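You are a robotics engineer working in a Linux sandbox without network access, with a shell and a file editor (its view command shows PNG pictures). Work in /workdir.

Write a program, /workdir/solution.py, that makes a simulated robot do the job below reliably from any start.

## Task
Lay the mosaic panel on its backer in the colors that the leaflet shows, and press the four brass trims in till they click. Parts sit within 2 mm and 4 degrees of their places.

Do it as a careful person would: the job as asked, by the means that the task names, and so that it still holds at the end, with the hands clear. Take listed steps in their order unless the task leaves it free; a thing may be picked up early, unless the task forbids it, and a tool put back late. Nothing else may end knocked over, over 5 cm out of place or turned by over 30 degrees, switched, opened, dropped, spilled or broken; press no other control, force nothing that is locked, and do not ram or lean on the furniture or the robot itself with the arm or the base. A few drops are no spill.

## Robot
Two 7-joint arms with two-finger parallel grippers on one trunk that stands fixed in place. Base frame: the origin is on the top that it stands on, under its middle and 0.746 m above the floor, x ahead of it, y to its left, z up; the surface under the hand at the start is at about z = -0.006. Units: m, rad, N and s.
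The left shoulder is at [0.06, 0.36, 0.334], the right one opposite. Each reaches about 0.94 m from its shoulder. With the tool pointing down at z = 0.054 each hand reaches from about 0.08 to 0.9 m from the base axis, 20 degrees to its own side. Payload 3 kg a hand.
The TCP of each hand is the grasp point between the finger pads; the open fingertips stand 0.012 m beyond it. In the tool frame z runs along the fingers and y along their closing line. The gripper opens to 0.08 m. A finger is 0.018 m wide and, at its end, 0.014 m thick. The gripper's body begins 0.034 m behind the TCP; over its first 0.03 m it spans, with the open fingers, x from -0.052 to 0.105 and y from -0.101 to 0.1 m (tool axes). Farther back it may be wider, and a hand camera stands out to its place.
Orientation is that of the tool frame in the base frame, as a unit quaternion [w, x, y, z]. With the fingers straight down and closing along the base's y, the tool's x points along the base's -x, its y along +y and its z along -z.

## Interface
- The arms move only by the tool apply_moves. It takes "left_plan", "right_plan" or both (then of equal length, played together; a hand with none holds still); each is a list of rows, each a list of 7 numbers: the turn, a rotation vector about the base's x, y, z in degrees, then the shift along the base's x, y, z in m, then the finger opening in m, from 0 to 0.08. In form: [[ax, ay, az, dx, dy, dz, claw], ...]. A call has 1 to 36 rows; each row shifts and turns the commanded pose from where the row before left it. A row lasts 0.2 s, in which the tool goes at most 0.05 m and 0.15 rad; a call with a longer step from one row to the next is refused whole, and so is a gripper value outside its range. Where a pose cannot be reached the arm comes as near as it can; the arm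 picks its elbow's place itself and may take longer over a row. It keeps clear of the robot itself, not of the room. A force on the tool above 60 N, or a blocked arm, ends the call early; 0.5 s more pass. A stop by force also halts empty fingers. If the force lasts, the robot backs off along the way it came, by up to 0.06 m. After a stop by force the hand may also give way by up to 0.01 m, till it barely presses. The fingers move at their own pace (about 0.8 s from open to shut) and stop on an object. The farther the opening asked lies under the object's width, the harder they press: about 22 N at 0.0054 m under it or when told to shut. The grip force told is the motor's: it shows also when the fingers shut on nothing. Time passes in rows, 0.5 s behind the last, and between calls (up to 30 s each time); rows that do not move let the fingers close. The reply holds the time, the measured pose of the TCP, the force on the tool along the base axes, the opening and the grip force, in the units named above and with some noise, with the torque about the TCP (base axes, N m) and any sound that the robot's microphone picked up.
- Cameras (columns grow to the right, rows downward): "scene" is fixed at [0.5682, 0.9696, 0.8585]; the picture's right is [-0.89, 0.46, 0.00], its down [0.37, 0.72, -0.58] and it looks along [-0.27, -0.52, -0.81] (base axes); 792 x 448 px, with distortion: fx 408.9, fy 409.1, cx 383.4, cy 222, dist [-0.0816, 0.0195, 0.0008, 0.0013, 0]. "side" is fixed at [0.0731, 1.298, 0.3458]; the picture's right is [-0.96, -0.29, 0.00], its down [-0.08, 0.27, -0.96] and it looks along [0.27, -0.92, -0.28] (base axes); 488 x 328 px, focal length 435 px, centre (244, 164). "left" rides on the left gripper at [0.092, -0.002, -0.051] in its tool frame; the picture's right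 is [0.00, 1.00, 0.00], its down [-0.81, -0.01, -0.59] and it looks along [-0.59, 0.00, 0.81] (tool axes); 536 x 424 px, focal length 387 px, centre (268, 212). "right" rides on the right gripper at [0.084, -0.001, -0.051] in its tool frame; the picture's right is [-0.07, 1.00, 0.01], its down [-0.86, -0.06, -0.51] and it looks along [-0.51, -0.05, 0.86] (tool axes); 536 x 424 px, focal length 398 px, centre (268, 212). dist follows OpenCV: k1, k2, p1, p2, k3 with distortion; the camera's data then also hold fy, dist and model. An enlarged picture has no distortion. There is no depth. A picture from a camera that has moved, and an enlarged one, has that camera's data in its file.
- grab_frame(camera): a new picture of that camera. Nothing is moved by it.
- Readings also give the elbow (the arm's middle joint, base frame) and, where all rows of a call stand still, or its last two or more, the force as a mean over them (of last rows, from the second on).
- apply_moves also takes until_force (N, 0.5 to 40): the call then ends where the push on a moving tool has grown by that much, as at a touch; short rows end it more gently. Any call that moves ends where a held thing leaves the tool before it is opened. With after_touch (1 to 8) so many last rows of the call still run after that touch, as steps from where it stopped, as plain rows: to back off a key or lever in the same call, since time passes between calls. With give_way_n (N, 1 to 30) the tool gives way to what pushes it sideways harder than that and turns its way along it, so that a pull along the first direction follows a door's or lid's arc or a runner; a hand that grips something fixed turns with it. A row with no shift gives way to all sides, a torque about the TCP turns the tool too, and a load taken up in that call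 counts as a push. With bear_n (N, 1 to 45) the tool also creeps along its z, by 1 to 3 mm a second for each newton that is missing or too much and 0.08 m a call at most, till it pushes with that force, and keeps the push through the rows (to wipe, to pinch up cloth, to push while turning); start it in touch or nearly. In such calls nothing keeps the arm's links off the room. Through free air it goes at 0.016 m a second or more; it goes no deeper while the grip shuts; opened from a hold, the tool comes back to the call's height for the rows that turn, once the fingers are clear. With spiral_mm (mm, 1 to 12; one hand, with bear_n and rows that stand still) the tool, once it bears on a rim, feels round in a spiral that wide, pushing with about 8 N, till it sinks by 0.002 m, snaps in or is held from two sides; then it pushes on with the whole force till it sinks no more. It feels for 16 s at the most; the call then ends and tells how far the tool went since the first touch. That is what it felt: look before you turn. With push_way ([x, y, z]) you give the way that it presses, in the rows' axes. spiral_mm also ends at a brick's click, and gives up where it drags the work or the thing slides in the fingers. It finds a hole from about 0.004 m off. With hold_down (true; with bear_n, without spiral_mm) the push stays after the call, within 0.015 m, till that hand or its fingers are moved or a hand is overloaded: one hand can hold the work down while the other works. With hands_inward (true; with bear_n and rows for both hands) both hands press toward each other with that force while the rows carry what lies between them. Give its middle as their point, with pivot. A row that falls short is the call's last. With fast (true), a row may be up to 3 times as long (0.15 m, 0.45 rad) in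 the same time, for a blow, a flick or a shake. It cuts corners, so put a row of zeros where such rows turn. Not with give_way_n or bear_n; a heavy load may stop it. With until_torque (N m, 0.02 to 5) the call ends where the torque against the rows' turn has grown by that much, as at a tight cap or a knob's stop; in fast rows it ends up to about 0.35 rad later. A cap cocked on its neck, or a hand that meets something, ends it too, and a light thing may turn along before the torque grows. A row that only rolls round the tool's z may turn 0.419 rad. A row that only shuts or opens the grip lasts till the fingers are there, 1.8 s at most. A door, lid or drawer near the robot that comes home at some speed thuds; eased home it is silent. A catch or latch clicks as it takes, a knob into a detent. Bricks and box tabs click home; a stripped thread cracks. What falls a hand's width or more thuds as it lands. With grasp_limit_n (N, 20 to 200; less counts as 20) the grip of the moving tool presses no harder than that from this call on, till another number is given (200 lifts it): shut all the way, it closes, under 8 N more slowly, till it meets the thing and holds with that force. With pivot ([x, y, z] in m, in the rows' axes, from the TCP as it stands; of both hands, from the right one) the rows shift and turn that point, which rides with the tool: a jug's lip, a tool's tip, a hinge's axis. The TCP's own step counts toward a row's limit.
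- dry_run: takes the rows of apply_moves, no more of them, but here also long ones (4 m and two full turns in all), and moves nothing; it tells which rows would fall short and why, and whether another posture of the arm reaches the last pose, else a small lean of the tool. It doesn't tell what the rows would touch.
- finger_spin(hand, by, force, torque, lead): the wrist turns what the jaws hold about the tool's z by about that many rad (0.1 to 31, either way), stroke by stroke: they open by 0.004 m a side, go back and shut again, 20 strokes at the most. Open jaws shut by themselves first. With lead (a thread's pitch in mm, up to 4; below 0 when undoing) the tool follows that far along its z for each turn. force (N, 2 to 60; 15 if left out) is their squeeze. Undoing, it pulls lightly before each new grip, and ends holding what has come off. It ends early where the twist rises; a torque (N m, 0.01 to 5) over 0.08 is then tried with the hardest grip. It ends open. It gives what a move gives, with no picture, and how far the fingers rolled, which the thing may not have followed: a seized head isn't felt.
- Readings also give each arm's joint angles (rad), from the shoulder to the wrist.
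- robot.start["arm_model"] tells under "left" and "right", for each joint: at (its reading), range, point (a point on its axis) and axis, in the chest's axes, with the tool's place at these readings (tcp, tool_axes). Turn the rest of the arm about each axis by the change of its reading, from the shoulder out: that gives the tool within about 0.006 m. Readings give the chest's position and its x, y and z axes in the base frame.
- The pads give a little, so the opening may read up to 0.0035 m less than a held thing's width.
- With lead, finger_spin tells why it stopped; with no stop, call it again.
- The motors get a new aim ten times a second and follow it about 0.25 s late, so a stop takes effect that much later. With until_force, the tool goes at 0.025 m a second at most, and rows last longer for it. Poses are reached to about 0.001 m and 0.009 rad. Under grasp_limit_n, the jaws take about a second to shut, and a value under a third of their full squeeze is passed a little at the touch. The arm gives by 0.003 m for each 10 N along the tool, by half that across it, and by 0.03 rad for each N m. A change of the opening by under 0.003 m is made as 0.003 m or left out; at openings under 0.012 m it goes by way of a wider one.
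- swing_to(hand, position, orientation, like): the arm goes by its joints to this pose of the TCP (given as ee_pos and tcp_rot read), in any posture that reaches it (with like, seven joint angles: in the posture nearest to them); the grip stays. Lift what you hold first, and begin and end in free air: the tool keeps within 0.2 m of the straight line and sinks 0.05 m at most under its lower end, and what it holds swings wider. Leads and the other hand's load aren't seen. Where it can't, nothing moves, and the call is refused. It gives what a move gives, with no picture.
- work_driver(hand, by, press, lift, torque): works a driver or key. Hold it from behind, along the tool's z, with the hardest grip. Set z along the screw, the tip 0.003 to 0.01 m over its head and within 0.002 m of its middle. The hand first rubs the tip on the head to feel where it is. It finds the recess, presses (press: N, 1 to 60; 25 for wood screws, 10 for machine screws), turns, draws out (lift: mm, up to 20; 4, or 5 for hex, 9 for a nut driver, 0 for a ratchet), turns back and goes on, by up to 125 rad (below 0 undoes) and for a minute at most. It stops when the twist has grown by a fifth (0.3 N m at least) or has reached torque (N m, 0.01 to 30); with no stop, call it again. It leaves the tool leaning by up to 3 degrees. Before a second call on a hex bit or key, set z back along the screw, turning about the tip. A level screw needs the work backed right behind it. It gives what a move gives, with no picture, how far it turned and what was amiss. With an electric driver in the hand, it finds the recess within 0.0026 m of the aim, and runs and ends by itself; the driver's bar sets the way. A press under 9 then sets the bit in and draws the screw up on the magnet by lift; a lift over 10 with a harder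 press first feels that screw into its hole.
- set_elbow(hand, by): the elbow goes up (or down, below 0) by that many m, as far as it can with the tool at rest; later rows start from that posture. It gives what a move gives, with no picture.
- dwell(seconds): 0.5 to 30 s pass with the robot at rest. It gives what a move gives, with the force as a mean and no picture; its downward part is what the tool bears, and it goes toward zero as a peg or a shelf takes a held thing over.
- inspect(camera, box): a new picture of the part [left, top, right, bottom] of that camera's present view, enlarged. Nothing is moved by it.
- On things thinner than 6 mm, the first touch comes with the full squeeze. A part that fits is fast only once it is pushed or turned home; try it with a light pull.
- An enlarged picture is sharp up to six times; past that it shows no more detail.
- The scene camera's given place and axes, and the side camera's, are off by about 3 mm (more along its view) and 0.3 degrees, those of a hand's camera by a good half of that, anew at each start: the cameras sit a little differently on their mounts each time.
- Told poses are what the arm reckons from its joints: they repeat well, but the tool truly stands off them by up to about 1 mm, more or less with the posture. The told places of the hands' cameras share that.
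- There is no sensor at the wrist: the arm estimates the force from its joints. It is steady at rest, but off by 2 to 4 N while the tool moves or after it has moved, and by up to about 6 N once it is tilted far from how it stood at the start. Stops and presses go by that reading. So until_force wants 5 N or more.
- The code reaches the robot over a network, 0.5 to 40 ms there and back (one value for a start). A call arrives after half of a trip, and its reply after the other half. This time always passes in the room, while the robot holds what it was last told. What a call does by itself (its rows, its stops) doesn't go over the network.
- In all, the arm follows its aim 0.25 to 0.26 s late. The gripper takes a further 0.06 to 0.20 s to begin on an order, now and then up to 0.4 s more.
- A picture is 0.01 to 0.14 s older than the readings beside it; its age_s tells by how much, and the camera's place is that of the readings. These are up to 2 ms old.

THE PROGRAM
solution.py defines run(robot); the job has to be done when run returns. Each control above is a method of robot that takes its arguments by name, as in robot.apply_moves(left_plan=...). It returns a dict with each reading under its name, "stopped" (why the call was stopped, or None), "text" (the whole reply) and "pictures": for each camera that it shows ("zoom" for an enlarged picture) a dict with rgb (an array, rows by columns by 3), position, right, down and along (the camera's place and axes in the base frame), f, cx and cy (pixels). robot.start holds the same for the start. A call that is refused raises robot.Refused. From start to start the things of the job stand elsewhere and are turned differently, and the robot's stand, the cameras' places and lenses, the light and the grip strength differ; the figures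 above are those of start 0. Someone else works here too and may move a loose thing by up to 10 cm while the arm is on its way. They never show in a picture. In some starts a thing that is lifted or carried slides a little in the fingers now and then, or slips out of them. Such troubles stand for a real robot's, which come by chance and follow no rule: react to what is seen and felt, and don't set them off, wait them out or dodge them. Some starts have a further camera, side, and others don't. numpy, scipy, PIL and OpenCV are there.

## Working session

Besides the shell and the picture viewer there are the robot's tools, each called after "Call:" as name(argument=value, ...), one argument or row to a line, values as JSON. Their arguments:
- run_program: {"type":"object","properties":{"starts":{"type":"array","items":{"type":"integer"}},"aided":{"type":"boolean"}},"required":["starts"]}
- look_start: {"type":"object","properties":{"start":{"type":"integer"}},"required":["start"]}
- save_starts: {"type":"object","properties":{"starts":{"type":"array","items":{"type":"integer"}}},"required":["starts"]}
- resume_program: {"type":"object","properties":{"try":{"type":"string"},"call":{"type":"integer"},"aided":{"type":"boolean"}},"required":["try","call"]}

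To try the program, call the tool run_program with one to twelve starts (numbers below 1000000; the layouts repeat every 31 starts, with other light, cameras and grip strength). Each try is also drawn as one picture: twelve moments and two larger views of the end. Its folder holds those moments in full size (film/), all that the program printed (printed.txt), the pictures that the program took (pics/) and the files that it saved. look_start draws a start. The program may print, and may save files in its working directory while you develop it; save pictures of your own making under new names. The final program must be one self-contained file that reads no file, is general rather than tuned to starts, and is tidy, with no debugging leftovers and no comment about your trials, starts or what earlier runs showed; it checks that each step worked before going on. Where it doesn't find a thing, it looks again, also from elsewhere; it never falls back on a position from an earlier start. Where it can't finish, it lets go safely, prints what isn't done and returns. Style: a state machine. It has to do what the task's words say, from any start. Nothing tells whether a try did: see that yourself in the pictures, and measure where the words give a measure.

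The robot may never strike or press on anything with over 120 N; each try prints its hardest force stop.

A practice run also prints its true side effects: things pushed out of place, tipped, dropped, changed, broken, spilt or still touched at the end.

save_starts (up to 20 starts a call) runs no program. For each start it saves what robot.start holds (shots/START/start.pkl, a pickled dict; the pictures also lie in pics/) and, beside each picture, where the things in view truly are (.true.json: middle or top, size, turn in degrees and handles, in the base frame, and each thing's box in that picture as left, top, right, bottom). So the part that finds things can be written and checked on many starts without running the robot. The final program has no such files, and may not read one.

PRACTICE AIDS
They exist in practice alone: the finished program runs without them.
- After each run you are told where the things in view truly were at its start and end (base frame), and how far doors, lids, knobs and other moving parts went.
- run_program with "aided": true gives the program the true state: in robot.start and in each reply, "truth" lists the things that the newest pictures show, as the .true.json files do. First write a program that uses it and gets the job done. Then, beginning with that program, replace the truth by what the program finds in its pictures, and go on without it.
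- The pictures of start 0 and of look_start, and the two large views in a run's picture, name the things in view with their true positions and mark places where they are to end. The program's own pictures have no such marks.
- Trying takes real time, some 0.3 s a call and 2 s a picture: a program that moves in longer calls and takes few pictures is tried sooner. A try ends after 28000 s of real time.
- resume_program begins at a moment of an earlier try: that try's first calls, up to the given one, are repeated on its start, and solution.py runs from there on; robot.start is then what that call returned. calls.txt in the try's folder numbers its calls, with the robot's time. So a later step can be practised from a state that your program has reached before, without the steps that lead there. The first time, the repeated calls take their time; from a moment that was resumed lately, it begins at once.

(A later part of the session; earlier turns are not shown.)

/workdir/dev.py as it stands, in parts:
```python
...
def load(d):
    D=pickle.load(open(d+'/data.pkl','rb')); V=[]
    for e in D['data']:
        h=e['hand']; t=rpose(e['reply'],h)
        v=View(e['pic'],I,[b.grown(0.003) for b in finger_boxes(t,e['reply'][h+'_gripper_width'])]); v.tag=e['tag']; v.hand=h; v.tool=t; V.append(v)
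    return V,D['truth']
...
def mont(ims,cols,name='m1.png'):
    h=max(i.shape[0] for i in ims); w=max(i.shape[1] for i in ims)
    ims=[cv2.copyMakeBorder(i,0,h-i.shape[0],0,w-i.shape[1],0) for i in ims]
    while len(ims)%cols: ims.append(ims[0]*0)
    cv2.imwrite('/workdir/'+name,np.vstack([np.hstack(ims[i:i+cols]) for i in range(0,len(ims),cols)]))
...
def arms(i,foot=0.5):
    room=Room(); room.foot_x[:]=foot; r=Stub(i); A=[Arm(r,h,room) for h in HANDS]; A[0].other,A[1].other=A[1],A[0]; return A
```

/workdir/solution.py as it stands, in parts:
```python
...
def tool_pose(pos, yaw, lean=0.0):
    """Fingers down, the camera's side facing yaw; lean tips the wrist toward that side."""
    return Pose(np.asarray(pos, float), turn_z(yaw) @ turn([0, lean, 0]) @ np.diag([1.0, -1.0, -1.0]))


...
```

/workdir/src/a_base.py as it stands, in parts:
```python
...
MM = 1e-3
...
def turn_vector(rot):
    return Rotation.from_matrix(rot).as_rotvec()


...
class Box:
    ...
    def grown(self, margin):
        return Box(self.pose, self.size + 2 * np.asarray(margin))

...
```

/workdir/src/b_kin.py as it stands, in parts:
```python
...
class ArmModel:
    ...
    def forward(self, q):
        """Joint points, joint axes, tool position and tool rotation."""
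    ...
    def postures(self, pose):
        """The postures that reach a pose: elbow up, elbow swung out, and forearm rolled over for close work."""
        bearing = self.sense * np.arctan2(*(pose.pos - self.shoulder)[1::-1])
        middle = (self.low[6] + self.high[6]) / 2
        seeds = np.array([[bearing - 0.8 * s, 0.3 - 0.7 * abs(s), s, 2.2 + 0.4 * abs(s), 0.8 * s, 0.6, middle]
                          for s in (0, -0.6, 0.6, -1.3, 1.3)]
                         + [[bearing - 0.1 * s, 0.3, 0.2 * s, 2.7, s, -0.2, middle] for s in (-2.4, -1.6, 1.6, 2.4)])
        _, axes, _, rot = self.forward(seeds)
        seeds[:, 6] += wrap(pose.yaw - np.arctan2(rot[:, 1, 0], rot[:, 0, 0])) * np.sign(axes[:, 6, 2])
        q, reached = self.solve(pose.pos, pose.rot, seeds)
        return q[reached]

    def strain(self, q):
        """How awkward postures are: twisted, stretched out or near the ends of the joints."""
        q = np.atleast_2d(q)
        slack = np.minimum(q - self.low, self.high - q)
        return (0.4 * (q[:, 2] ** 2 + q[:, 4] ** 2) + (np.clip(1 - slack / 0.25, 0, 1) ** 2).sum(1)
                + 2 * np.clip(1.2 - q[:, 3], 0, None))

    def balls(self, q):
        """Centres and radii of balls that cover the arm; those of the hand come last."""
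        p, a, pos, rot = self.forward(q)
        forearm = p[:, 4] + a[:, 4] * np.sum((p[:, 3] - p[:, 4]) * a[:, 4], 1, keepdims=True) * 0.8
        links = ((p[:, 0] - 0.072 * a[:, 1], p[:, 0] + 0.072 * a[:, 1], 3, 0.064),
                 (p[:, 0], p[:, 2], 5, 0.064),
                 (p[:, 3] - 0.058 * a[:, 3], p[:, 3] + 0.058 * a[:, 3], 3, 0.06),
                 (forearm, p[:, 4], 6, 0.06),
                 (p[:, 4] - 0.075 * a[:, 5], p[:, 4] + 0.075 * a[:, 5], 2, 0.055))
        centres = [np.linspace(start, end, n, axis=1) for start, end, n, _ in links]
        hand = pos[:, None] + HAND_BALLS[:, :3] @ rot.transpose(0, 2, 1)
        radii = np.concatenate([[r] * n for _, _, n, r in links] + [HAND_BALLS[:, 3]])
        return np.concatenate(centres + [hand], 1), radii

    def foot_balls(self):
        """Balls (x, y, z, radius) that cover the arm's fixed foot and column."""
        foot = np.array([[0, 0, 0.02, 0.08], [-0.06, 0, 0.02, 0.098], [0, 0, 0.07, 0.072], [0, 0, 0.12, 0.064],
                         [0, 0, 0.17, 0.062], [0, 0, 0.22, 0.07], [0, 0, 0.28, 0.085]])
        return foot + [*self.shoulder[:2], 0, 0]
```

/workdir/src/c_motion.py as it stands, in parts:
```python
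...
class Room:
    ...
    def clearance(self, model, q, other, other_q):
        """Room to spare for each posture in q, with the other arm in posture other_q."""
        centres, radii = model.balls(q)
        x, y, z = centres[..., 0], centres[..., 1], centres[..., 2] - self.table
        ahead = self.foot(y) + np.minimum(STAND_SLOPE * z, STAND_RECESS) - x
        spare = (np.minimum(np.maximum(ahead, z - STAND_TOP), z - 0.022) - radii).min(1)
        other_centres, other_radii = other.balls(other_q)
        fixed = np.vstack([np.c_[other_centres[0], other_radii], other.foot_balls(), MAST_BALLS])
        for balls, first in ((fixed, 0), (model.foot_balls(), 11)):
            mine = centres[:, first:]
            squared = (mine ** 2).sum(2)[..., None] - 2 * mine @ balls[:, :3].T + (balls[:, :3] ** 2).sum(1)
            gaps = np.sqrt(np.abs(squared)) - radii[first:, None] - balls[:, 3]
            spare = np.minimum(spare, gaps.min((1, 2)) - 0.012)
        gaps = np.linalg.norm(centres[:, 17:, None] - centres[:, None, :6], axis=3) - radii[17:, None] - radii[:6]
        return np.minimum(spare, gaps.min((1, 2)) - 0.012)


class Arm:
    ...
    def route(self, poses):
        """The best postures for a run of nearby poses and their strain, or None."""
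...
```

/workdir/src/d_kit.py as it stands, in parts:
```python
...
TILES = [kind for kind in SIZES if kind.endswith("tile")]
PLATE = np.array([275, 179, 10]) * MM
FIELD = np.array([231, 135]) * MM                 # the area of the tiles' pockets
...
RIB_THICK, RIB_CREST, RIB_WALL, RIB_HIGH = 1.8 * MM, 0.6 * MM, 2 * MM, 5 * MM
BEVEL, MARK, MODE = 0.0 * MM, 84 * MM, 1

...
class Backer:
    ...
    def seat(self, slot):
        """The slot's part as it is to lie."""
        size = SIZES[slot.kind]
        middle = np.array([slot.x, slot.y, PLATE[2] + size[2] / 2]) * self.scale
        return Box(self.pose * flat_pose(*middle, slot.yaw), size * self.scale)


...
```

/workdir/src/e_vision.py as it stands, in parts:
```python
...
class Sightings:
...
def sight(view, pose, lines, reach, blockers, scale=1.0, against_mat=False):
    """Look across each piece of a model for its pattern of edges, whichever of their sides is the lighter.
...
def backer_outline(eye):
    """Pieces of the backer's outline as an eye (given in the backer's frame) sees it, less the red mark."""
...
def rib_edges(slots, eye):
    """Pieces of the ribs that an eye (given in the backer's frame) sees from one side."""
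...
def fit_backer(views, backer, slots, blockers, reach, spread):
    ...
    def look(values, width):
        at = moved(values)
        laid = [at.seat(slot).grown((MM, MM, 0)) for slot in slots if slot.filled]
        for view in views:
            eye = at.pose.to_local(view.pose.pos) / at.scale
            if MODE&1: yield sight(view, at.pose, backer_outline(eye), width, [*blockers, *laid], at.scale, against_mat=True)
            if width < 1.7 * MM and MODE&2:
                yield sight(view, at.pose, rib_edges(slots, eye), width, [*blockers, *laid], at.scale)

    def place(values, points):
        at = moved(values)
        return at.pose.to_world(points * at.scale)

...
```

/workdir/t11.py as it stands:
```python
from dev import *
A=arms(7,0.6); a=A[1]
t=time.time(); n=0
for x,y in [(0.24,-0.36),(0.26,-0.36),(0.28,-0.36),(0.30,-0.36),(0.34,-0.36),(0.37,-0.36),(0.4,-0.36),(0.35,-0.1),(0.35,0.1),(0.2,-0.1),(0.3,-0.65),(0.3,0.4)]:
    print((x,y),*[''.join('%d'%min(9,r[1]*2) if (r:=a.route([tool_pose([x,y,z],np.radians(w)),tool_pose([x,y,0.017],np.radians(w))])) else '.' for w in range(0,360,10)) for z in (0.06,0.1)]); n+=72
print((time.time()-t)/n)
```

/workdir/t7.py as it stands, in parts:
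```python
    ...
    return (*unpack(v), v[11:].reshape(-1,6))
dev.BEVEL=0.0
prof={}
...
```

```bash
cd /workdir && cat > t12.py <<'E'
from dev import *
A=arms(7,0.485); a=A[1]; a.room.table=-0.003; m=a.model
log,vert=pickle.load(open('runs/013_start7/log.pkl','rb'))
def parts(q):
    c,r=m.balls(q); fb=m.foot_balls()
    g1=np.linalg.norm(c[:,11:,None]-fb[:,:3],axis=3)-r[11:,None]-fb[:,3]
    g2=np.linalg.norm(c[:,17:,None]-c[:,None,:6],axis=3)-r[17:,None]-r[:6]
    return g1.min(),g2.min(),np.add(np.unravel_index(g1.argmin(),g1.shape),(0,11,0)),np.add(np.unravel_index(g2.argmin(),g2.shape),(0,17,0))
ok=[]
for q0,q1,q2,st,dt in log:
    Q=np.linspace(q0,q1,30); pos=m.forward(Q)[2]; dev_=np.linalg.norm(pos-np.linspace(pos[0],pos[-1],30),axis=1).max()
    if q2 is None: print('REF',q0.round(2),q1.round(2),parts(Q),'dev %.3f zmin %.3f'%(dev_,pos[:,2].min()),pos[0],pos[-1])
    else:
        ok.append((*parts(Q)[:2],np.abs(q2-q1).max(),dt,np.abs(q1-q0).max()))
        if np.abs(q2-q1).max()>0.1: print('OFF',q1.round(2),q2.round(2),st)
ok=np.array(ok); print(len(ok),np.sort(ok[:,0])[:8],np.sort(ok[:,1])[:8],np.sort(ok[:,2])[-8:]); print(np.sort(ok[:,3]-ok[:,4]*1.2)[-8:])
for tp,tr,q0,q1,q2,p0,p1,p2,r0,r1,r2,x1,x2,dt in vert:
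    e1=(p1-np.r_[p0[:2],0.035])*1000; e2=(p2-p0)*1000
    if np.abs(e1).max()>1.2 or np.abs(e2).max()>1.2 or np.abs(q1-q0).max()>0.3 or np.abs(p0-tp).max()>0.0012: print(q0.round(2),(q1-q0).round(2),((p0-tp)*1000).round(1),e1.round(1),e2.round(1),(turn_vector(r1@tr.T)*1000).round(),dt)
E
python t12.py
```

```text
OFF [ 0.56 -0.05 -0.05  2.96 -0.01  0.23 -0.53] [ 0.66 -0.06 -0.16  2.96 -0.04  0.24 -0.52] None
REF [ 1.25  0.36 -1.29  2.61 -2.44 -0.55  0.38] [ 1.01  0.3  -1.11  2.89 -1.98 -0.29 -0.21] (np.float64(0.050229476361401515), np.float64(0.019041378289512412), array([29, 39,  5]), array([29, 18,  0])) dev 0.006 zmin 0.060 [ 0.34   -0.3174  0.1197] [ 0.2804 -0.3168  0.06  ]
OFF [-0.14  0.01 -0.    2.89  0.    0.24 -0.21] [-0.25  0.01  0.11  2.89  0.01  0.24 -0.22] None
OFF [ 0.82  0.07 -0.59  2.86 -1.35 -0.02  0.14] [ 0.72  0.06 -0.49  2.86 -1.32 -0.01  0.1 ] None
OFF [ 1.09 -0.01  0.    2.92  0.    0.23  0.93] [ 0.7  -0.02  0.4   2.92  0.02  0.24  0.91] None
OFF [ 0.67  0.11 -0.32  2.83 -1.22 -0.06  0.83] [ 0.56  0.11 -0.21  2.83 -1.25 -0.05  0.86] None
OFF [ 1.69 -0.08 -0.71  2.99 -0.23  0.22 -3.44] [ 1.57 -0.08 -0.57  2.99 -0.18  0.22 -3.47] None
OFF [ 1.89  0.18 -2.17  2.62 -2.82 -0.54  1.02] [ 1.78  0.23 -2.1   2.64 -2.72 -0.55  0.9 ] None
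OFF [ 0.75 -0.01 -0.    2.91  0.    0.24 -1.78] [ 0.45 -0.01  0.3   2.92  0.    0.24 -1.78] None
OFF [ 0.57 -0.02 -0.14  3.   -0.01  0.16 -0.19] [ 0.26 -0.02  0.18  3.    0.04  0.16 -0.22] None
OFF [ 1.    0.09 -0.27  2.82  0.1   0.24 -1.11] [ 0.87  0.08 -0.15  2.82  0.05  0.24 -1.07] None
OFF [-0.31  0.2   0.63  2.82  2.5  -0.2  -1.25] [-0.34  0.2   0.7   2.84  2.41 -0.2  -1.13] None
OFF [ 0.99 -0.04 -0.    2.96  0.    0.22 -0.05] [ 1.15 -0.05 -0.17  2.96 -0.02  0.22 -0.04] None
OFF [0.83 0.01 0.   2.89 0.   0.24 0.47] [ 1.11  0.01 -0.27  2.88  0.01  0.25  0.46] None
OFF [ 0.59 -0.04 -0.    2.97  0.    0.22 -3.03] [ 0.77 -0.04 -0.19  2.97 -0.04  0.22 -3.  ] None
OFF [ 1.85  0.31 -1.08  2.86 -2.01 -0.3  -3.05] [ 1.79  0.29 -1.    2.84 -2.12 -0.28 -2.93] None
OFF [ 0.74  0.03 -0.    2.86  0.    0.25  0.23] [ 0.92  0.03 -0.17  2.86  0.01  0.26  0.23] None
OFF [ 1.15  0.54 -0.31  2.01 -2.82 -0.54  0.2 ] [ 1.23  0.56 -0.42  2.02 -2.71 -0.55  0.09] None
OFF [ 0.93  0.   -0.31  2.9   0.    0.24  0.24] [0.52 0.   0.1  2.9  0.   0.24 0.24] None
OFF [ 1.5   0.26 -0.78  2.82 -0.78 -0.16 -0.19] [ 1.49  0.26 -0.79  2.8  -0.89 -0.16 -0.09] None
OFF [ 0.84  0.19  0.63  2.84  2.5  -0.19 -3.32] [ 0.78  0.19  0.72  2.86  2.4  -0.19 -3.19] None
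REF [-0.17  0.19  1.26  2.81  2.52 -0.32  0.74] [-0.33  0.18  0.63  2.85  2.51 -0.18 -0.42] (np.float64(0.02283023894763761), np.float64(0.039349036566262124), array([29, 21,  5]), array([ 0, 66,  2])) dev 0.016 zmin 0.060 [ 0.1963 -0.1945  0.0902] [ 0.2574 -0.3477  0.06  ]
OFF [ 0.81 -0.03 -0.    2.95  0.    0.23 -1.97] [ 0.55 -0.04  0.27  2.95  0.02  0.23 -1.98] None
OFF [ 0.29  0.2   0.63  2.83  2.5  -0.19 -0.27] [ 0.23  0.2   0.72  2.85  2.41 -0.2  -0.16] None
108 [0.0231 0.0232 0.0255 0.0274 0.0276 0.0336 0.034  0.0343] [-0.0013  0.0008  0.004   0.0147  0.0157  0.0173  0.0205  0.0214] [0.1775 0.194  0.2721 0.276  0.2981 0.3223 0.4    0.4115]
[1.3319 1.3527 1.4076 1.4483 1.4502 1.5539 1.5987 1.7355]
[ 1.19  0.34 -1.01  2.8  -2.08 -0.33 -0.35] [-0.45 -0.05  0.4   0.07  0.28  0.16 -0.35] [ 0.3 -0.6 -0.2] [-0.3  0.4  0.1] [-0.5  0.2  0.3] [-2. -1.  5.] 1.5999999999999979
[-0.49  0.27  1.17  2.74  2.43 -0.38 -1.48] [ 0.71  0.03 -0.62  0.07 -0.43  0.21  0.55] [-0.  -0.9  0.1] [0.  0.4 0.1] [-0.1  0.4  0.1] [ 3.  4. -4.] 2.299999999999997
[ 1.26  0.31 -1.    2.82 -2.09 -0.3  -1.2 ] [-0.56 -0.04  0.5   0.05  0.21  0.17 -0.3 ] [-0.5 -0.1 -0.4] [ 0.4 -0.8  0.7] [ 0.4 -0.4  0.6] [-2. -2. -1.] 2.1000000000000014
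[ 0.77  0.22  0.72  2.81  2.43 -0.22  1.36] [ 0.49  0.05 -0.43  0.02 -0.16  0.12  0.23] [-0.4 -0.1  0.7] [ 0.3  0.1 -1. ] [ 0.8 -0.6 -0.6] [3. 3. 3.] 1.7999999999999972
[-0.   -0.18  1.18  3.    0.69  0.27 -0.65] [-0.7  -0.38  0.89 -0.17  0.85  0.21 -0.59] [-0.1 -0.1 -0.3] [ 0.7 -0.2  0.3] [-0.2 -0.5  0.8] [-1.  2. -2.] 2.700000000000003
[ 1.77  0.12 -1.15  2.82 -2.75 -0.28  0.55] [-1.21  0.11  1.02  0.06  0.49  0.25 -0.69] [ 0.1 -0.5  0.4] [-0.1 -0.1 -0.4] [ 0.5 -0.1  0. ] [ 1. -4.  4.] 3.1000000000000085
[ 1.    0.08 -0.64  3.01  0.57  0.08 -0.63] [-0.36  0.15  0.47 -0.11  0.56 -0.04 -0.44] [-0.6 -0.2  0.2] [ 0.8  0.3 -0.6] [ 0.5 -0.2 -0.3] [-2. -2.  4.] 1.9000000000000057
[ 0.06  0.34  1.07  2.64  2.38 -0.44  0.78] [ 0.4   0.07 -0.38  0.03 -0.3   0.15  0.35] [-0.4 -0.3  0.3] [ 1.2 -0.6 -0.5] [ 0.5 -0.1 -0.4] [ 1.  5. -2.] 2.5999999999999943
[ 1.48 -0.03 -0.68  2.94 -0.09  0.23 -3.6 ] [-0.74  0.26  0.7  -0.05 -0.16 -0.2   0.13] [ 0.4  0.5 -0.1] [-0.1 -0.4  0.4] [-0.7 -0.5  0.3] [-4. -1. -3.] 3.4000000000000057
[ 0.72 -0.04 -0.66  2.95 -0.11  0.23 -3.55] [-0.65  0.26  0.66 -0.04  0.01 -0.21 -0.  ] [ 0.1  0.  -0.2] [0.2 0.3 0.4] [-0.7  0.9  0.1] [-2.  1. -1.] 2.799999999999997
[ 0.7  -0.02  0.4   2.92  0.02  0.24  0.91] [ 0.16  0.26 -0.29 -0.07 -0.51 -0.18  0.38] [0.4 0.4 0. ] [ 0.3  0.5 -0.3] [-0.1  0.  -0.1] [-4. -0. -4.] 1.8000000000000114
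[ 0.79  0.26 -1.18  2.75 -2.44 -0.37  0.71] [-0.78  0.03  0.68  0.08  0.44  0.22 -0.56] [-0.2 -0.1 -0.2] [-0.1  0.   0.4] [-0.4  0.5  0.5] [-3.  0.  3.] 2.4000000000000057
[ 1.57 -0.08 -0.57  2.99 -0.18  0.22 -3.47] [-0.54  0.28  0.55 -0.05  0.01 -0.22  0.01] [-0.   0.7  0.5] [ 0.4  0.1 -0.5] [ 0.4  0.  -0.4] [-2. -4. -2.] 2.5
[ 1.46  0.07 -0.36  3.    0.3   0.08 -2.8 ] [-0.31  0.13  0.39 -0.05  0.34 -0.09 -0.26] [0.1 1.  0. ] [-0.1 -0.9 -0.2] [-0.6 -0.7 -0.5] [-2. -0. -0.] 1.5
[ 0.11  0.21  0.64  2.8   2.48 -0.21 -1.56] [ 0.42  0.05 -0.36  0.01 -0.15  0.11  0.22] [-0.4  0.1 -0.1] [ 0.1  0.7 -0.1] [0.4 0.  0.5] [-2.  0. -2.] 1.700000000000017
[ 0.72  0.4  -1.08  2.6  -2.31 -0.48  0.47] [-0.33  0.06  0.32  0.03  0.27  0.13 -0.3 ] [-0.1  0.4 -0.2] [-0.5  0.1  0.8] [ 0.4 -0.1 -0.1] [-0.  3. -2.] 2.0
[ 1.93  0.24 -1.18  2.76 -2.47 -0.36 -1.36] [-0.82  0.04  0.71  0.07  0.43  0.23 -0.56] [0.4 0.5 0.2] [-0.4 -0.5 -0.3] [-0.5 -0.1 -0.2] [-6.  3. -0.] 2.3999999999999773
[ 1.22  0.3  -1.15  2.71 -2.39 -0.41  0.82] [-0.59  0.04  0.52  0.06  0.4   0.19 -0.48] [0.5 0.4 0. ] [-0.1 -0.4 -0.6] [-0.3  0.2  0.1] [-3. -0. -5.] 2.0
[ 1.35  0.18 -1.13  2.78 -2.59 -0.32 -2.14] [-0.95  0.07  0.82  0.07  0.44  0.23 -0.59] [ 0.3  0.4 -0.3] [-0.5 -0.2  0.6] [-0.5 -0.2  0.3] [ 0. -3. -3.] 2.6000000000000227
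[-0.02  0.29  1.11  2.7   2.41 -0.4  -1.25] [ 0.56  0.05 -0.49  0.06 -0.39  0.18  0.47] [0.2 0.7 0.1] [-0.3  0.  -0.2] [ 0.  -0.7  0.5] [ 0.  2. -5.] 2.0999999999999943
[ 0.45 -0.01  0.3   2.92  0.    0.24 -1.78] [ 0.13  0.25 -0.23 -0.06 -0.4  -0.19  0.29] [-0.   0.2  0.5] [0.2 0.  0. ] [ 0.2 -0.1 -0.9] [-3. -3.  2.] 1.8000000000000114
[-0.3   0.27  1.12  2.72  2.44 -0.39  0.77] [ 0.63  0.05 -0.56  0.06 -0.4   0.2   0.5 ] [0.3 0.1 0.3] [-0.6  0.6 -0.7] [-0.3  0.2 -0.6] [-1.  2. -3.] 1.9000000000000057
[ 0.95  0.3  -1.03  2.84 -2.08 -0.3  -1.63] [-0.69 -0.04  0.63  0.03  0.15  0.19 -0.23] [0.3 0.2 0.5] [-0.1  0.  -0.8] [-0.1  0.7 -0.1] [-2.  1. -1.] 2.4000000000000057
[ 1.7   0.31 -1.02  2.83 -2.07 -0.3  -1.26] [-0.64 -0.06  0.57  0.06  0.26  0.19 -0.35] [ 0.1  0.3 -0.6] [0.2 0.1 0.4] [-0.1  0.3  0.8] [-3. -4.  2.] 2.5
[-0.55  0.32  1.19  2.72  2.35 -0.42 -3.29] [ 0.59  0.03 -0.52  0.07 -0.42  0.19  0.51] [ 0.  -0.2  0.5] [-0.1  0.3 -0.5] [ 0.   0.6 -0.7] [ 3. -0.  5.] 2.1000000000000227
[-0.46  0.29  1.13  2.71  2.42 -0.4  -1.24] [ 0.6   0.05 -0.53  0.06 -0.4   0.2   0.5 ] [-0.2  0.2  0.3] [-0.4  0.2 -0.8] [ 0.3 -0.1  0.2] [ 2.  1. -2.] 2.0
[-0.34  0.2   0.7   2.84  2.41 -0.2  -1.13] [ 0.51  0.04 -0.45  0.02 -0.15  0.12  0.22] [ 0.1  0.1 -0.1] [-0.2  0.3  0.4] [0.  0.8 0.5] [1. 2. 0.] 1.8999999999999773
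[ 1.4   0.32 -0.99  2.79 -2.11 -0.31 -1.1 ] [-0.45 -0.02  0.4   0.05  0.26  0.15 -0.33] [-0.1  0.4  0.4] [ 0.6  0.2 -0.8] [ 0.2 -0.2  0. ] [-2. -1.  1.] 1.8000000000000114
[ 1.11  0.01 -0.27  2.88  0.01  0.25  0.46] [-0.12  0.24  0.19 -0.05  0.3  -0.18 -0.22] [0.2 0.4 0. ] [-0.4 -0.5  0.1] [-0.1 -0.2  0.1] [-1.  4.  1.] 1.900000000000034
[ 1.48  0.13 -1.09  2.81 -2.74 -0.3  -0.92] [-1.1   0.11  0.91  0.07  0.52  0.24 -0.72] [0.  0.8 0.2] [ 0.  -0.6 -0.6] [ 0.2 -0.1  0.3] [-2. -1.  0.] 3.0
[ 1.83  0.15 -1.09  2.79 -2.68 -0.31 -2.44] [-1.    0.1   0.84  0.06  0.46  0.23 -0.62] [0.  0.8 0.3] [ 0.1 -0.8 -0.5] [-0.3 -0.7 -0.1] [ 0.  0. -0.] 2.3999999999999773
[ 1.79  0.29 -1.    2.84 -2.12 -0.28 -2.93] [-0.69 -0.04  0.62  0.04  0.21  0.19 -0.3 ] [0.1 0.3 0.3] [ 0.1  0.3 -0.3] [-0.2  0.6 -0.2] [-2.  0.  0.] 2.3999999999999773
[-0.54  0.26  1.13  2.73  2.46 -0.38  0.92] [ 0.67  0.05 -0.59  0.06 -0.4   0.2   0.51] [ 0.2  0.3 -0.2] [-0.2  0.2 -0.3] [0.  0.4 0.2] [ 4.  3. -2.] 2.0
[ 2.21  0.19 -1.11  2.77 -2.58 -0.33 -1.95] [-0.85  0.08  0.73  0.06  0.44  0.22 -0.57] [ 0.4  0.2 -0.1] [ 0.2  0.5 -0.3] [-0.8 -0.4  0.4] [-3. -3.  1.] 2.3000000000000114
[-0.57 -0.16  1.13  3.    0.61  0.25  0.43] [-0.7  -0.43  0.92 -0.18  0.93  0.26 -0.64] [-0.3 -0.1 -0.1] [0.2 0.8 0.2] [ 0.7  0.5 -0.2] [ 1. -2.  1.] 2.8000000000000114
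[ 0.16  0.32  1.04  2.83  2.04 -0.31 -0.85] [ 0.58 -0.06 -0.52  0.06 -0.28  0.19  0.37] [-0.1 -0.2  0. ] [0.3 0.4 0.2] [-0.1  0.6  0. ] [ 2.  2. -2.] 2.5
[ 0.38  0.3   1.08  2.87  2.02 -0.3   0.42] [ 0.79 -0.05 -0.74  0.01 -0.08  0.21  0.16] [0.7 0.8 0.3] [-0.7 -0.5 -0.4] [-1.1  0.1 -0.1] [-2.  1. -1.] 2.5
[-0.02 -0.22  1.28  3.    0.82  0.3   1.06] [-0.64 -0.32  0.8  -0.16  0.72  0.17 -0.51] [-0.1  0.5  0. ] [ 0.4 -0.3  0.2] [ 0.3  0.  -0.4] [ 2. -1. -0.] 2.6999999999999886
[-0.39  0.29  1.11  2.7   2.43 -0.4  -0.18] [ 0.58  0.05 -0.51  0.06 -0.39  0.19  0.48] [0.1 0.6 0.3] [-0.2  0.4 -0.7] [ 0.  -0.7 -0.2] [ 1.  1. -1.] 2.0
[ 1.81  0.08 -0.56  3.    0.5   0.08 -0.32] [-0.35  0.14  0.46 -0.09  0.51 -0.06 -0.41] [0.2 0.6 0.1] [-0.2 -0.5  0.1] [-0.9 -0.2 -0.9] [0. 0. 2.] 1.6000000000000227
[ 0.03  0.25  1.14  2.74  2.47 -0.38  0.04] [ 0.71  0.05 -0.61  0.07 -0.43  0.21  0.55] [0.5 0.5 0.2] [-0.4  0.  -0.2] [-0.9  0.2 -0.1] [-3.  3.  2.] 2.1999999999999886
[ 0.78  0.19  0.72  2.86  2.4  -0.19 -3.19] [ 0.59  0.05 -0.53  0.01 -0.14  0.13  0.21] [-0.5  0.3 -0.2] [0.5 0.4 0.1] [1.  0.4 0.7] [1. 2. 1.] 1.7999999999999545
[-0.15  0.36  1.06  2.62  2.38 -0.46  1.36] [ 0.4   0.07 -0.37  0.03 -0.29  0.15  0.33] [ 0.  -0.2  0.3] [-0.3 -0.1 -0.5] [-0.5  0.4 -0.4] [-1.  6. -3.] 1.8000000000000114
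[ 0.02  0.28  1.09  2.89  2.01 -0.28  1.1 ] [ 0.71 -0.01 -0.75 -0.09  0.32  0.16 -0.34] [-0.3  0.9 -0.2] [ 0.  -0.6  0.2] [ 0.3 -0.5  0.5] [3. 2. 3.] 2.2999999999999545
[-0.1   0.18  1.17  2.8   2.59 -0.32  0.64] [ 1.03  0.07 -0.89  0.07 -0.44  0.24  0.61] [ 0.1  0.4 -0.2] [-0.1  0.  -0.4] [-0.8 -0.7  0.2] [-1.  2. -1.] 2.6000000000000227
[-0.39  0.36  1.06  2.62  2.37 -0.46  0.96] [ 0.4   0.06 -0.37  0.04 -0.29  0.16  0.34] [0.8 0.2 0.1] [-1.2  0.5  0.1] [-1.2  0.4 -0.2] [ 4. -1.  3.] 1.8999999999999773
[ 0.55 -0.04  0.27  2.95  0.02  0.23 -1.98] [ 0.12  0.26 -0.24 -0.05 -0.42 -0.2   0.31] [-0.1  0.7  0.1] [ 0.3 -1.   0.5] [ 0.4 -0.6 -0.7] [-1. -4.  2.] 3.3999999999999773
[ 0.23  0.2   0.72  2.85  2.41 -0.2  -0.16] [ 0.56  0.05 -0.5   0.01 -0.14  0.13  0.21] [0.  0.3 0.2] [-0.2  0.1 -0.7] [0.9 0.1 0.5] [ 1.  2. -1.] 1.6999999999999886
[ 1.22  0.25 -1.19  2.76 -2.45 -0.37  0.48] [-0.8   0.03  0.7   0.07  0.43  0.22 -0.56] [ 0.1  0.1 -0.4] [ 0.5 -0.5  0.3] [-0.8 -0.1  0.4] [-2.  1.  1.] 2.400000000000034
```

```bash
cd /workdir && python - <<'E'
s=open('src/b_kin.py').read()
s=s.replace("return (0.4 * (q[:, 2] ** 2 + q[:, 4] ** 2) + (np.clip","return (q[:, 2] ** 2 + 0.25 * q[:, 4] ** 2 + (np.clip")
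s=s.replace("+ [[bearing - 0.1 * s, 0.3, 0.2 * s, 2.7, s, -0.2, middle] for s in (-2.4, -1.6, 1.6, 2.4)])","+ [[bearing + 0.3 * np.sin(s), 0.3, 0.15 * s, 2.8, s, -0.1, middle]\n                            for s in (-2.6, -2.0, -1.3, 1.3, 2.0, 2.6)])")
s=s.replace("(p[:, 4] - 0.075 * a[:, 5], p[:, 4] + 0.075 * a[:, 5], 2, 0.055))","(p[:, 4] - 0.075 * a[:, 5], p[:, 4] + 0.075 * a[:, 5], 2, 0.066))")
open('src/b_kin.py','w').write(s)
s=open('src/c_motion.py').read()
s=s.replace("for balls, first in ((fixed, 0), (model.foot_balls(), 11)):","for balls, first, margin in ((fixed, 0, 0.012), (model.foot_balls(), 11, 0.028)):").replace("gaps.min((1, 2)) - 0.012)\n        gaps","gaps.min((1, 2)) - margin)\n        gaps")
open('src/c_motion.py','w').write(s)
E
cat >> t11.py <<'E'
for x in (0.27,0.29,0.31,0.33,0.35,0.37):
    r=a.route([tool_pose([x,-.36,z],np.pi/2) for z in (0.085,0.017)]); print(x,r and [q.round(2) for q in r[0]])
E
python t11.py; cat src/*.py ex6.py > solution.py
```

```text
(0.24, -0.36) 44444...........................4444 ....................................
(0.26, -0.36) 444444.......444.....444.......44444 888888.......888.....888.......88888
(0.28, -0.36) 333333333333333333.33333333333333333 777777777777777777.77777777777777777
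(0.3, -0.36) 333333333333333333333333333333333333 666666666666666666666666666666666666
(0.34, -0.36) 333333333333333333333333333333333333 555555555555555555555555555555555555
(0.37, -0.36) 111111111111111111111111111111111111 222233222222222222222222222222222222
(0.4, -0.36) 000011000000000000000000000000000000 000255200000000000000000000000000000
(0.35, -0.1) 000000000000000000000000000000000000 000000013320000000000000000000000000
(0.35, 0.1) 000000000000000000000000000000000000 000000000011000000000000000000000000
(0.2, -0.1) 222222222222222222222222222222222222 444444444444444444445555554444444444
(0.3, -0.65) 000000000000000000000000000000000000 420000000000000000000000000000000024
(0.3, 0.4) .................................... ....................................
0.008669786983066134
0.27 [array([-0.74,  0.14,  0.88,  2.79,  2.74, -0.28, -1.05]), array([ 0.32,  0.32, -0.  ,  2.82,  2.32,  0.  , -0.44])]
0.29 [array([-0.7 ,  0.19,  0.85,  2.74,  2.67, -0.31, -0.98]), array([ 0.18,  0.34,  0.11,  2.78,  2.25, -0.05, -0.39])]
0.31 [array([-0.68,  0.23,  0.83,  2.68,  2.62, -0.35, -0.93]), array([ 0.01,  0.37,  0.25,  2.72,  2.22, -0.11, -0.41])]
0.33 [array([-0.66,  0.28,  0.81,  2.62,  2.58, -0.38, -0.91]), array([-0.13,  0.41,  0.36,  2.65,  2.22, -0.18, -0.45])]
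0.35 [array([-0.64,  0.32,  0.79,  2.56,  2.55, -0.42, -0.89]), array([-0.23,  0.45,  0.44,  2.58,  2.23, -0.24, -0.51])]
0.37 [array([ 0.  , -0.04,  0.  ,  3.  ,  0.  ,  0.19,  1.57]), array([ 0.  ,  0.29, -0.  ,  2.93, -0.  , -0.08,  1.57])]
```

Call:
run_program(
  starts=[7],
  aided=true,
)

```text
start 7: the program crashed; ended at 85 s after 55 calls; force stops 0; side effects: none; picture: runs/014_start7/film.png
truly, at the start (base frame, m): ribbed backer middle [0.37, -0.079, 0.006], turned -89.0 degrees; long white tile middle [0.381, 0.155, 0.002], turned -81.0 degrees; short black tile middle [0.319, -0.271, 0.002], turned -83.0 degrees; medium brown tile middle [0.441, -0.3, 0.002], turned -92.0 degrees; medium green tile middle [0.387, 0.279, 0.002], turned 80.0 degrees; long brown tile middle [0.189, 0.102, 0.002], turned -89.0 degrees; short white tile middle [0.385, -0.306, 0.002], turned -51.0 degrees; short brown tile middle [0.266, -0.3, 0.002], turned -73.0 degrees; medium white tile middle [0.229, 0.275, 0.002], turned -71.0 degrees; long black tile middle [0.453, 0.137, 0.002], turned -85.0 degrees; long green tile middle [0.235, 0.155, 0.002], turned -83.0 degrees; medium black tile middle [0.307, 0.128, 0.002], turned 78.0 degrees; short brown tile middle [0.135, -0.244, 0.002], turned -82.0 degrees; medium brown tile middle [0.309, 0.286, 0.002], turned -92.0 degrees; short green tile middle [0.081, 0.177, 0.002], turned -88.0 degrees; long white tile middle [0.436, 0.279, 0.002], turned -94.0 degrees
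truly, at the end (base frame, m): ribbed backer middle [0.37, -0.079, 0.006], turned -89.0 degrees; long white tile middle [0.381, 0.155, 0.002], turned -81.0 degrees; short black tile middle [0.319, -0.271, 0.002], turned -83.0 degrees; medium brown tile middle [0.441, -0.3, 0.002], turned -92.0 degrees; medium green tile middle [0.387, 0.279, 0.002], turned 80.0 degrees; long brown tile middle [0.189, 0.102, 0.002], turned -89.0 degrees; short white tile middle [0.385, -0.306, 0.002], turned -51.0 degrees; short brown tile middle [0.266, -0.3, 0.002], turned -73.0 degrees; medium white tile middle [0.229, 0.275, 0.002], turned -71.0 degrees; long black tile middle [0.453, 0.137, 0.002], turned -85.0 degrees; long green tile middle [0.235, 0.155, 0.002], turned -83.0 degrees; medium black tile middle [0.307, 0.128, 0.002], turned 78.0 degrees; short brown tile middle [0.135, -0.244, 0.002], turned -82.0 degrees; medium brown tile middle [0.309, 0.286, 0.002], turned -92.0 degrees; long white tile middle [0.436, 0.279, 0.002], turned -94.0 degrees; short brass trim middle [0.268, -0.362, 0.006], turned -91.0 degrees
table True tip z 0.4 0.4 [ 1.72 -0.77  1.43]
pocket True tip z 15.6 15.6 [0.48 0.05 1.38]
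rib True tip z 17.4 17.4 [-0.46 -0.04  2.23]
outer rib True tip z 17.4 17.4 [-0.76 -1.42  1.39]
border True tip z 12.9 12.9 [-0.73 -0.14  1.85]
trim True tip z 17.4 17.4 [ 0.49 -0.59  0.8 ]
Traceback (most recent call last):
  File "solution.py", line 884, in run
    goto(tool_pose([*tr[:2],0.037],np.radians(179.25))); touch('beside trim',0.035); zt=a.pose.pos[2]
    ~~~~^^^^^^^^^^^^^^^^^^^^^^^^^^^^^^^^^^^^^^^^^^^^^^^
  File "solution.py", line 857, in goto
    def goto(t): a.go(a.route([t])[0][0])
                      ~~~~~~~~~~~~^^^
TypeError: 'NoneType' object is not subscriptable
```

```bash
cd /workdir && ls runs/014_start7/pics | grep png | tr '\n' ' '; python - <<'E'
from dev import *
mont([cv2.imread(f) for f in sorted(glob.glob('runs/014_start7/pics/*zoom*.png'))],3)
print(cv2.imread('m1.png').shape)
E
```

```text
000_left.png 000_right.png 000_scene.png 000_side.png 013_right.png 014_zoom.png 015_zoom.png 020_right.png 021_zoom.png 022_zoom.png 026_right.png 027_zoom.png 032_right.png 033_zoom.png (848, 1608, 3)
```

View /workdir/m1.png

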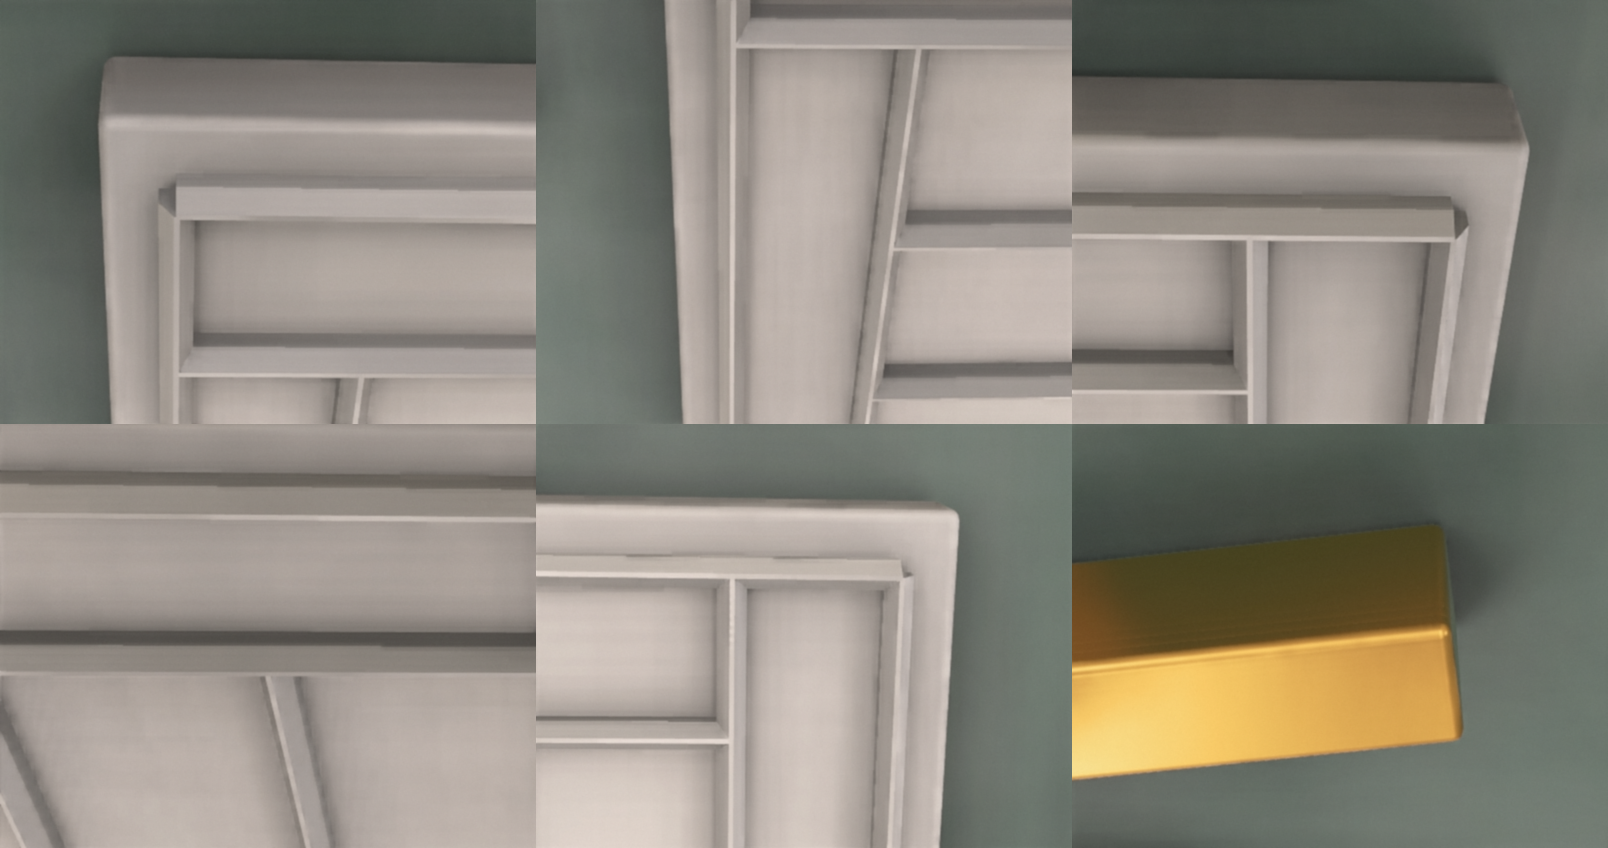

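```bash
cd /workdir && sed -i 's/^PLATE = np.array(\[275, 179, 10\])/PLATE = np.array([275, 179, 12])/; s/^RIB_THICK, RIB_CREST, RIB_WALL, RIB_HIGH = .*/RIB_THICK, RIB_CREST, RIB_WALL, RIB_HIGH = 3 * MM, 0.4 * MM, 1.6 * MM, 4 * MM/; s/^BEVEL, MARK, MODE = 0.0 \* MM/BEVEL, MARK, MODE = 0.4 * MM/' src/d_kit.py && sed -i 's/^dev.BEVEL=0.0/dev.BEVEL=0.0004/' t7.py && python t7.py
```

```text
7_start7 l scale err 0.79% [-0.4  1.   1.3] [ 2.   2.1 -1.3] [-2.3  2.9 -2. ] [0.24 0.18 0.22 0.96 0.62 0.28]
7_start7 r scale err 0.65% [-0.5  0.2  1.4] [-0.5  1.9 -4. ] [ 2.1 -0.7  0.6] [0.12 0.08 0.16 0.33 0.26 0.63]
8_start0 l scale err 0.69% [-0.2  0.2  1.3] [1.5 2.7 0.4] [ 2.4 -2.9 -0.7] [0.08 0.1  0.36 0.37 0.22 0.25]
_start10 l scale err 0.51% [-0.  -0.7  2.1] [3.5 3.9 2.4] [1.7 1.1 2.2] [0.06 0.15 0.16 0.37 0.18 0.31]
_start10 r scale err 0.14% [-0.5 -0.3  1. ] [-0.2 -0.1 -4.5] [-0.1  2.2 -1.1] [0.08 0.06 0.1  0.24 0.19 0.22]
8_start2 l scale err 0.21% [0.6 0.4 0.4] [ 0.8  1.5 -3. ] [ 2.8  1.  -1.1] [0.07 0.12 0.09 0.45 0.43 0.08]
8_start4 l scale err 0.45% [-0.3  0.9  0.5] [ 0.2  0.8 -0.1] [0.6 1.5 2.2] [0.15 0.21 0.15 0.6  0.48 0.11]
8_start4 r scale err 0.68% [-0.1  1.1  2.7] [-2.9  2.  -3.5] [ 1.3  1.8 -0.7] [0.17 0.21 0.35 0.56 0.39 0.39]
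8_start9 l scale err 0.42% [-0.1  0.4  0.2] [ 2.   1.1 -1.2] [-0.2 -0.4 -1.6] [0.05 0.05 0.05 0.34 0.1  0.08]
8_start9 r scale err 0.19% [-0.3  0.1  0.6] [ 0.2 -2.2 -2.2] [-0.1  0.3  0.6] [0.07 0.12 0.2  0.55 0.21 0.27]
(0, np.float64(-131.5), 1) 539 [0.1  0.56 0.89]
(0, np.float64(-115.5), 1) 531 [0.46 0.64 0.85]
(0, np.float64(-63.5), -1) 27 [-0.32 -0.14  0.01]
(0, np.float64(-63.5), 1) 89 [0.4  0.58 0.75]
(0, np.float64(-38.5), -1) 60 [-0.34 -0.24  0.2 ]
(0, np.float64(-38.5), 1) 147 [0.23 0.42 0.65]
(0, np.float64(-13.5), -1) 60 [-0.39 -0.25  0.17]
(0, np.float64(-13.5), 1) 60 [0.23 0.61 0.79]
(0, np.float64(13.5), -1) 78 [-0.52 -0.39 -0.05]
(0, np.float64(13.5), 1) 60 [0.07 0.44 0.71]
(0, np.float64(38.5), -1) 62 [-0.68 -0.47 -0.08]
(0, np.float64(38.5), 1) 27 [-0.14  0.14  0.34]
(0, np.float64(63.5), -1) 168 [-0.82 -0.53 -0.32]
(0, np.float64(115.5), -1) 481 [-0.93 -0.67 -0.4 ]
(0, np.float64(131.5), -1) 366 [-1.13 -0.69 -0.39]
(1, np.float64(-83.5), -1) 215 [-0.13 -0.01  0.26]
(1, np.float64(-83.5), 1) 980 [0.01 0.45 0.68]
(1, np.float64(-67.5), -1) 243 [-0.27  0.02  0.26]
(1, np.float64(-67.5), 1) 918 [0.38 0.51 0.72]
(1, np.float64(-40.5), -1) 258 [-0.58 -0.04  0.2 ]
(1, np.float64(-40.5), 1) 617 [0.32 0.42 0.56]
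(1, np.float64(-13.5), -1) 258 [-0.71 -0.16  0.27]
(1, np.float64(-13.5), 1) 73 [0.26 0.38 0.42]
(1, np.float64(13.5), -1) 279 [-0.87 -0.33  0.15]
(1, np.float64(40.5), -1) 977 [-0.38  0.06  0.28]
(1, np.float64(67.5), -1) 1077 [-0.51 -0.03  0.21]
(1, np.float64(83.5), -1) 1239 [-0.41  0.07  0.48]
```

```bash
cd /workdir && python - <<'E'
s=open('src/e_vision.py').read()
a=s.index('            if MODE&1'); b=s.index('    def place(values, points):\n        at = moved')
s=s[:a]+'''            if slots and width < 1.7 * MM:
                yield sight(view, at.pose, rib_edges(slots, eye), width, hiding, at.scale)
            else:
                yield sight(view, at.pose, backer_outline(eye), width, hiding, at.scale, against_mat=True)

'''+s[b:]
s=s.replace("        laid = [at.seat(slot).grown((MM, MM, 0)) for slot in slots if slot.filled]\n","        hiding = [*blockers, *(at.seat(slot).grown((MM / 2, MM / 2, 0)) for slot in slots if slot.filled)]\n")
open('src/e_vision.py','w').write(s)
s=open('src/d_kit.py').read()
s=s.replace("BEVEL, MARK, MODE = 0.4 * MM, 84 * MM, 1","BEVEL, MARK = 0.0 * MM, 84 * MM")
open('src/d_kit.py','w').write(s)
E
sed -i 's/^dev.BEVEL=0.0004/dev.BEVEL=0.0/' t7.py; python t7.py
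```

```text
7_start7 l scale err -0.67% [-0.3  0.1 -4.2] [ 1.8 -1.4  5. ] [ -3.8   6.  -10.1] [0.34 0.58 0.27 1.72 0.72 0.86]
7_start7 r scale err -0.56% [-0.5  0.2 -1.1] [-0.3  0.4 -1. ] [ 1.1 -1.6  0.7] [0.21 0.42 0.36 1.09 0.7  0.42]
8_start0 l scale err -0.01% [-0.  -0.  -1.8] [1.8 1.  3.7] [ 2.  -5.2  5.9] [0.24 0.39 0.41 1.16 0.63 0.76]
_start10 l scale err -0.54% [ 0.2 -1.2 -2.1] [3.4 1.  7.3] [-1.8  0.3  6.6] [0.14 0.53 0.25 1.57 0.61 0.31]
_start10 r scale err -0.82% [-0.2 -0.2  0.7] [-0.5 -0.3 -2.7] [-0.7  4.2 -5.3] [0.19 0.08 0.14 0.72 0.34 0.55]
8_start2 l scale err -0.97% [ 0.8  0.4 -0.5] [ 0.9  1.2 -0.4] [3.5 0.3 2. ] [0.1  0.11 0.15 0.97 0.28 0.36]
8_start4 l scale err -0.07% [ 0.1  0.6 -0.5] [-0.7  0.6  2. ] [ 1.3  5.9 -4.6] [0.26 0.17 0.21 1.5  0.92 0.42]
8_start4 r scale err -0.59% [ 0.2  0.5 -0.4] [-2.3 -0.5  0.4] [-0.7 -1.4  2.1] [0.22 0.31 0.25 1.93 0.78 0.48]
8_start9 l scale err -0.22% [ 0.   0.4 -0.5] [1.6 1.1 0.4] [ 0.6  1.7 -6.2] [0.17 0.24 0.04 0.84 0.32 0.35]
8_start9 r scale err -0.52% [-0.1  0.6  3.3] [-0.1  0.3 -2.9] [ 2.3  3.5 -5.7] [0.18 0.42 0.31 1.5  0.7  0.38]
(0, np.float64(-131.5), 1) 543 [-0.28 -0.09  0.01]
(0, np.float64(-115.5), 1) 536 [-0.04  0.07  0.21]
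(0, np.float64(-63.5), -1) 27 [-0.13 -0.04 -0.02]
(0, np.float64(-63.5), 1) 90 [0.09 0.22 0.38]
(0, np.float64(-38.5), -1) 60 [-0.12 -0.05 -0.02]
(0, np.float64(-38.5), 1) 147 [0.06 0.24 0.43]
(0, np.float64(-13.5), -1) 60 [-0.04  0.01  0.05]
(0, np.float64(-13.5), 1) 66 [0.01 0.22 0.58]
(0, np.float64(13.5), -1) 72 [-0.01  0.05  0.15]
(0, np.float64(13.5), 1) 60 [0.   0.21 0.63]
(0, np.float64(38.5), -1) 61 [-0.24 -0.02  0.1 ]
(0, np.float64(38.5), 1) 27 [-0.2  -0.04  0.01]
(0, np.float64(63.5), -1) 168 [-0.21 -0.02  0.13]
(0, np.float64(115.5), -1) 497 [-0.07  0.03  0.15]
(0, np.float64(131.5), -1) 366 [-0.2  -0.04  0.06]
(1, np.float64(-83.5), -1) 252 [-0.18 -0.05  0.08]
(1, np.float64(-83.5), 1) 983 [-0.13 -0.02  0.03]
(1, np.float64(-67.5), -1) 241 [-0.15 -0.03  0.14]
(1, np.float64(-67.5), 1) 919 [-0.03  0.02  0.08]
(1, np.float64(-40.5), -1) 259 [-0.18  0.03  0.19]
(1, np.float64(-40.5), 1) 619 [-0.03  0.02  0.07]
(1, np.float64(-13.5), -1) 256 [-0.17  0.06  0.36]
(1, np.float64(-13.5), 1) 73 [-0.07 -0.02  0.01]
(1, np.float64(13.5), -1) 306 [-0.19  0.04  0.26]
(1, np.float64(40.5), -1) 976 [-0.15 -0.02  0.1 ]
(1, np.float64(67.5), -1) 1070 [-0.13 -0.02  0.11]
(1, np.float64(83.5), -1) 1234 [-0.15  0.    0.14]
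```

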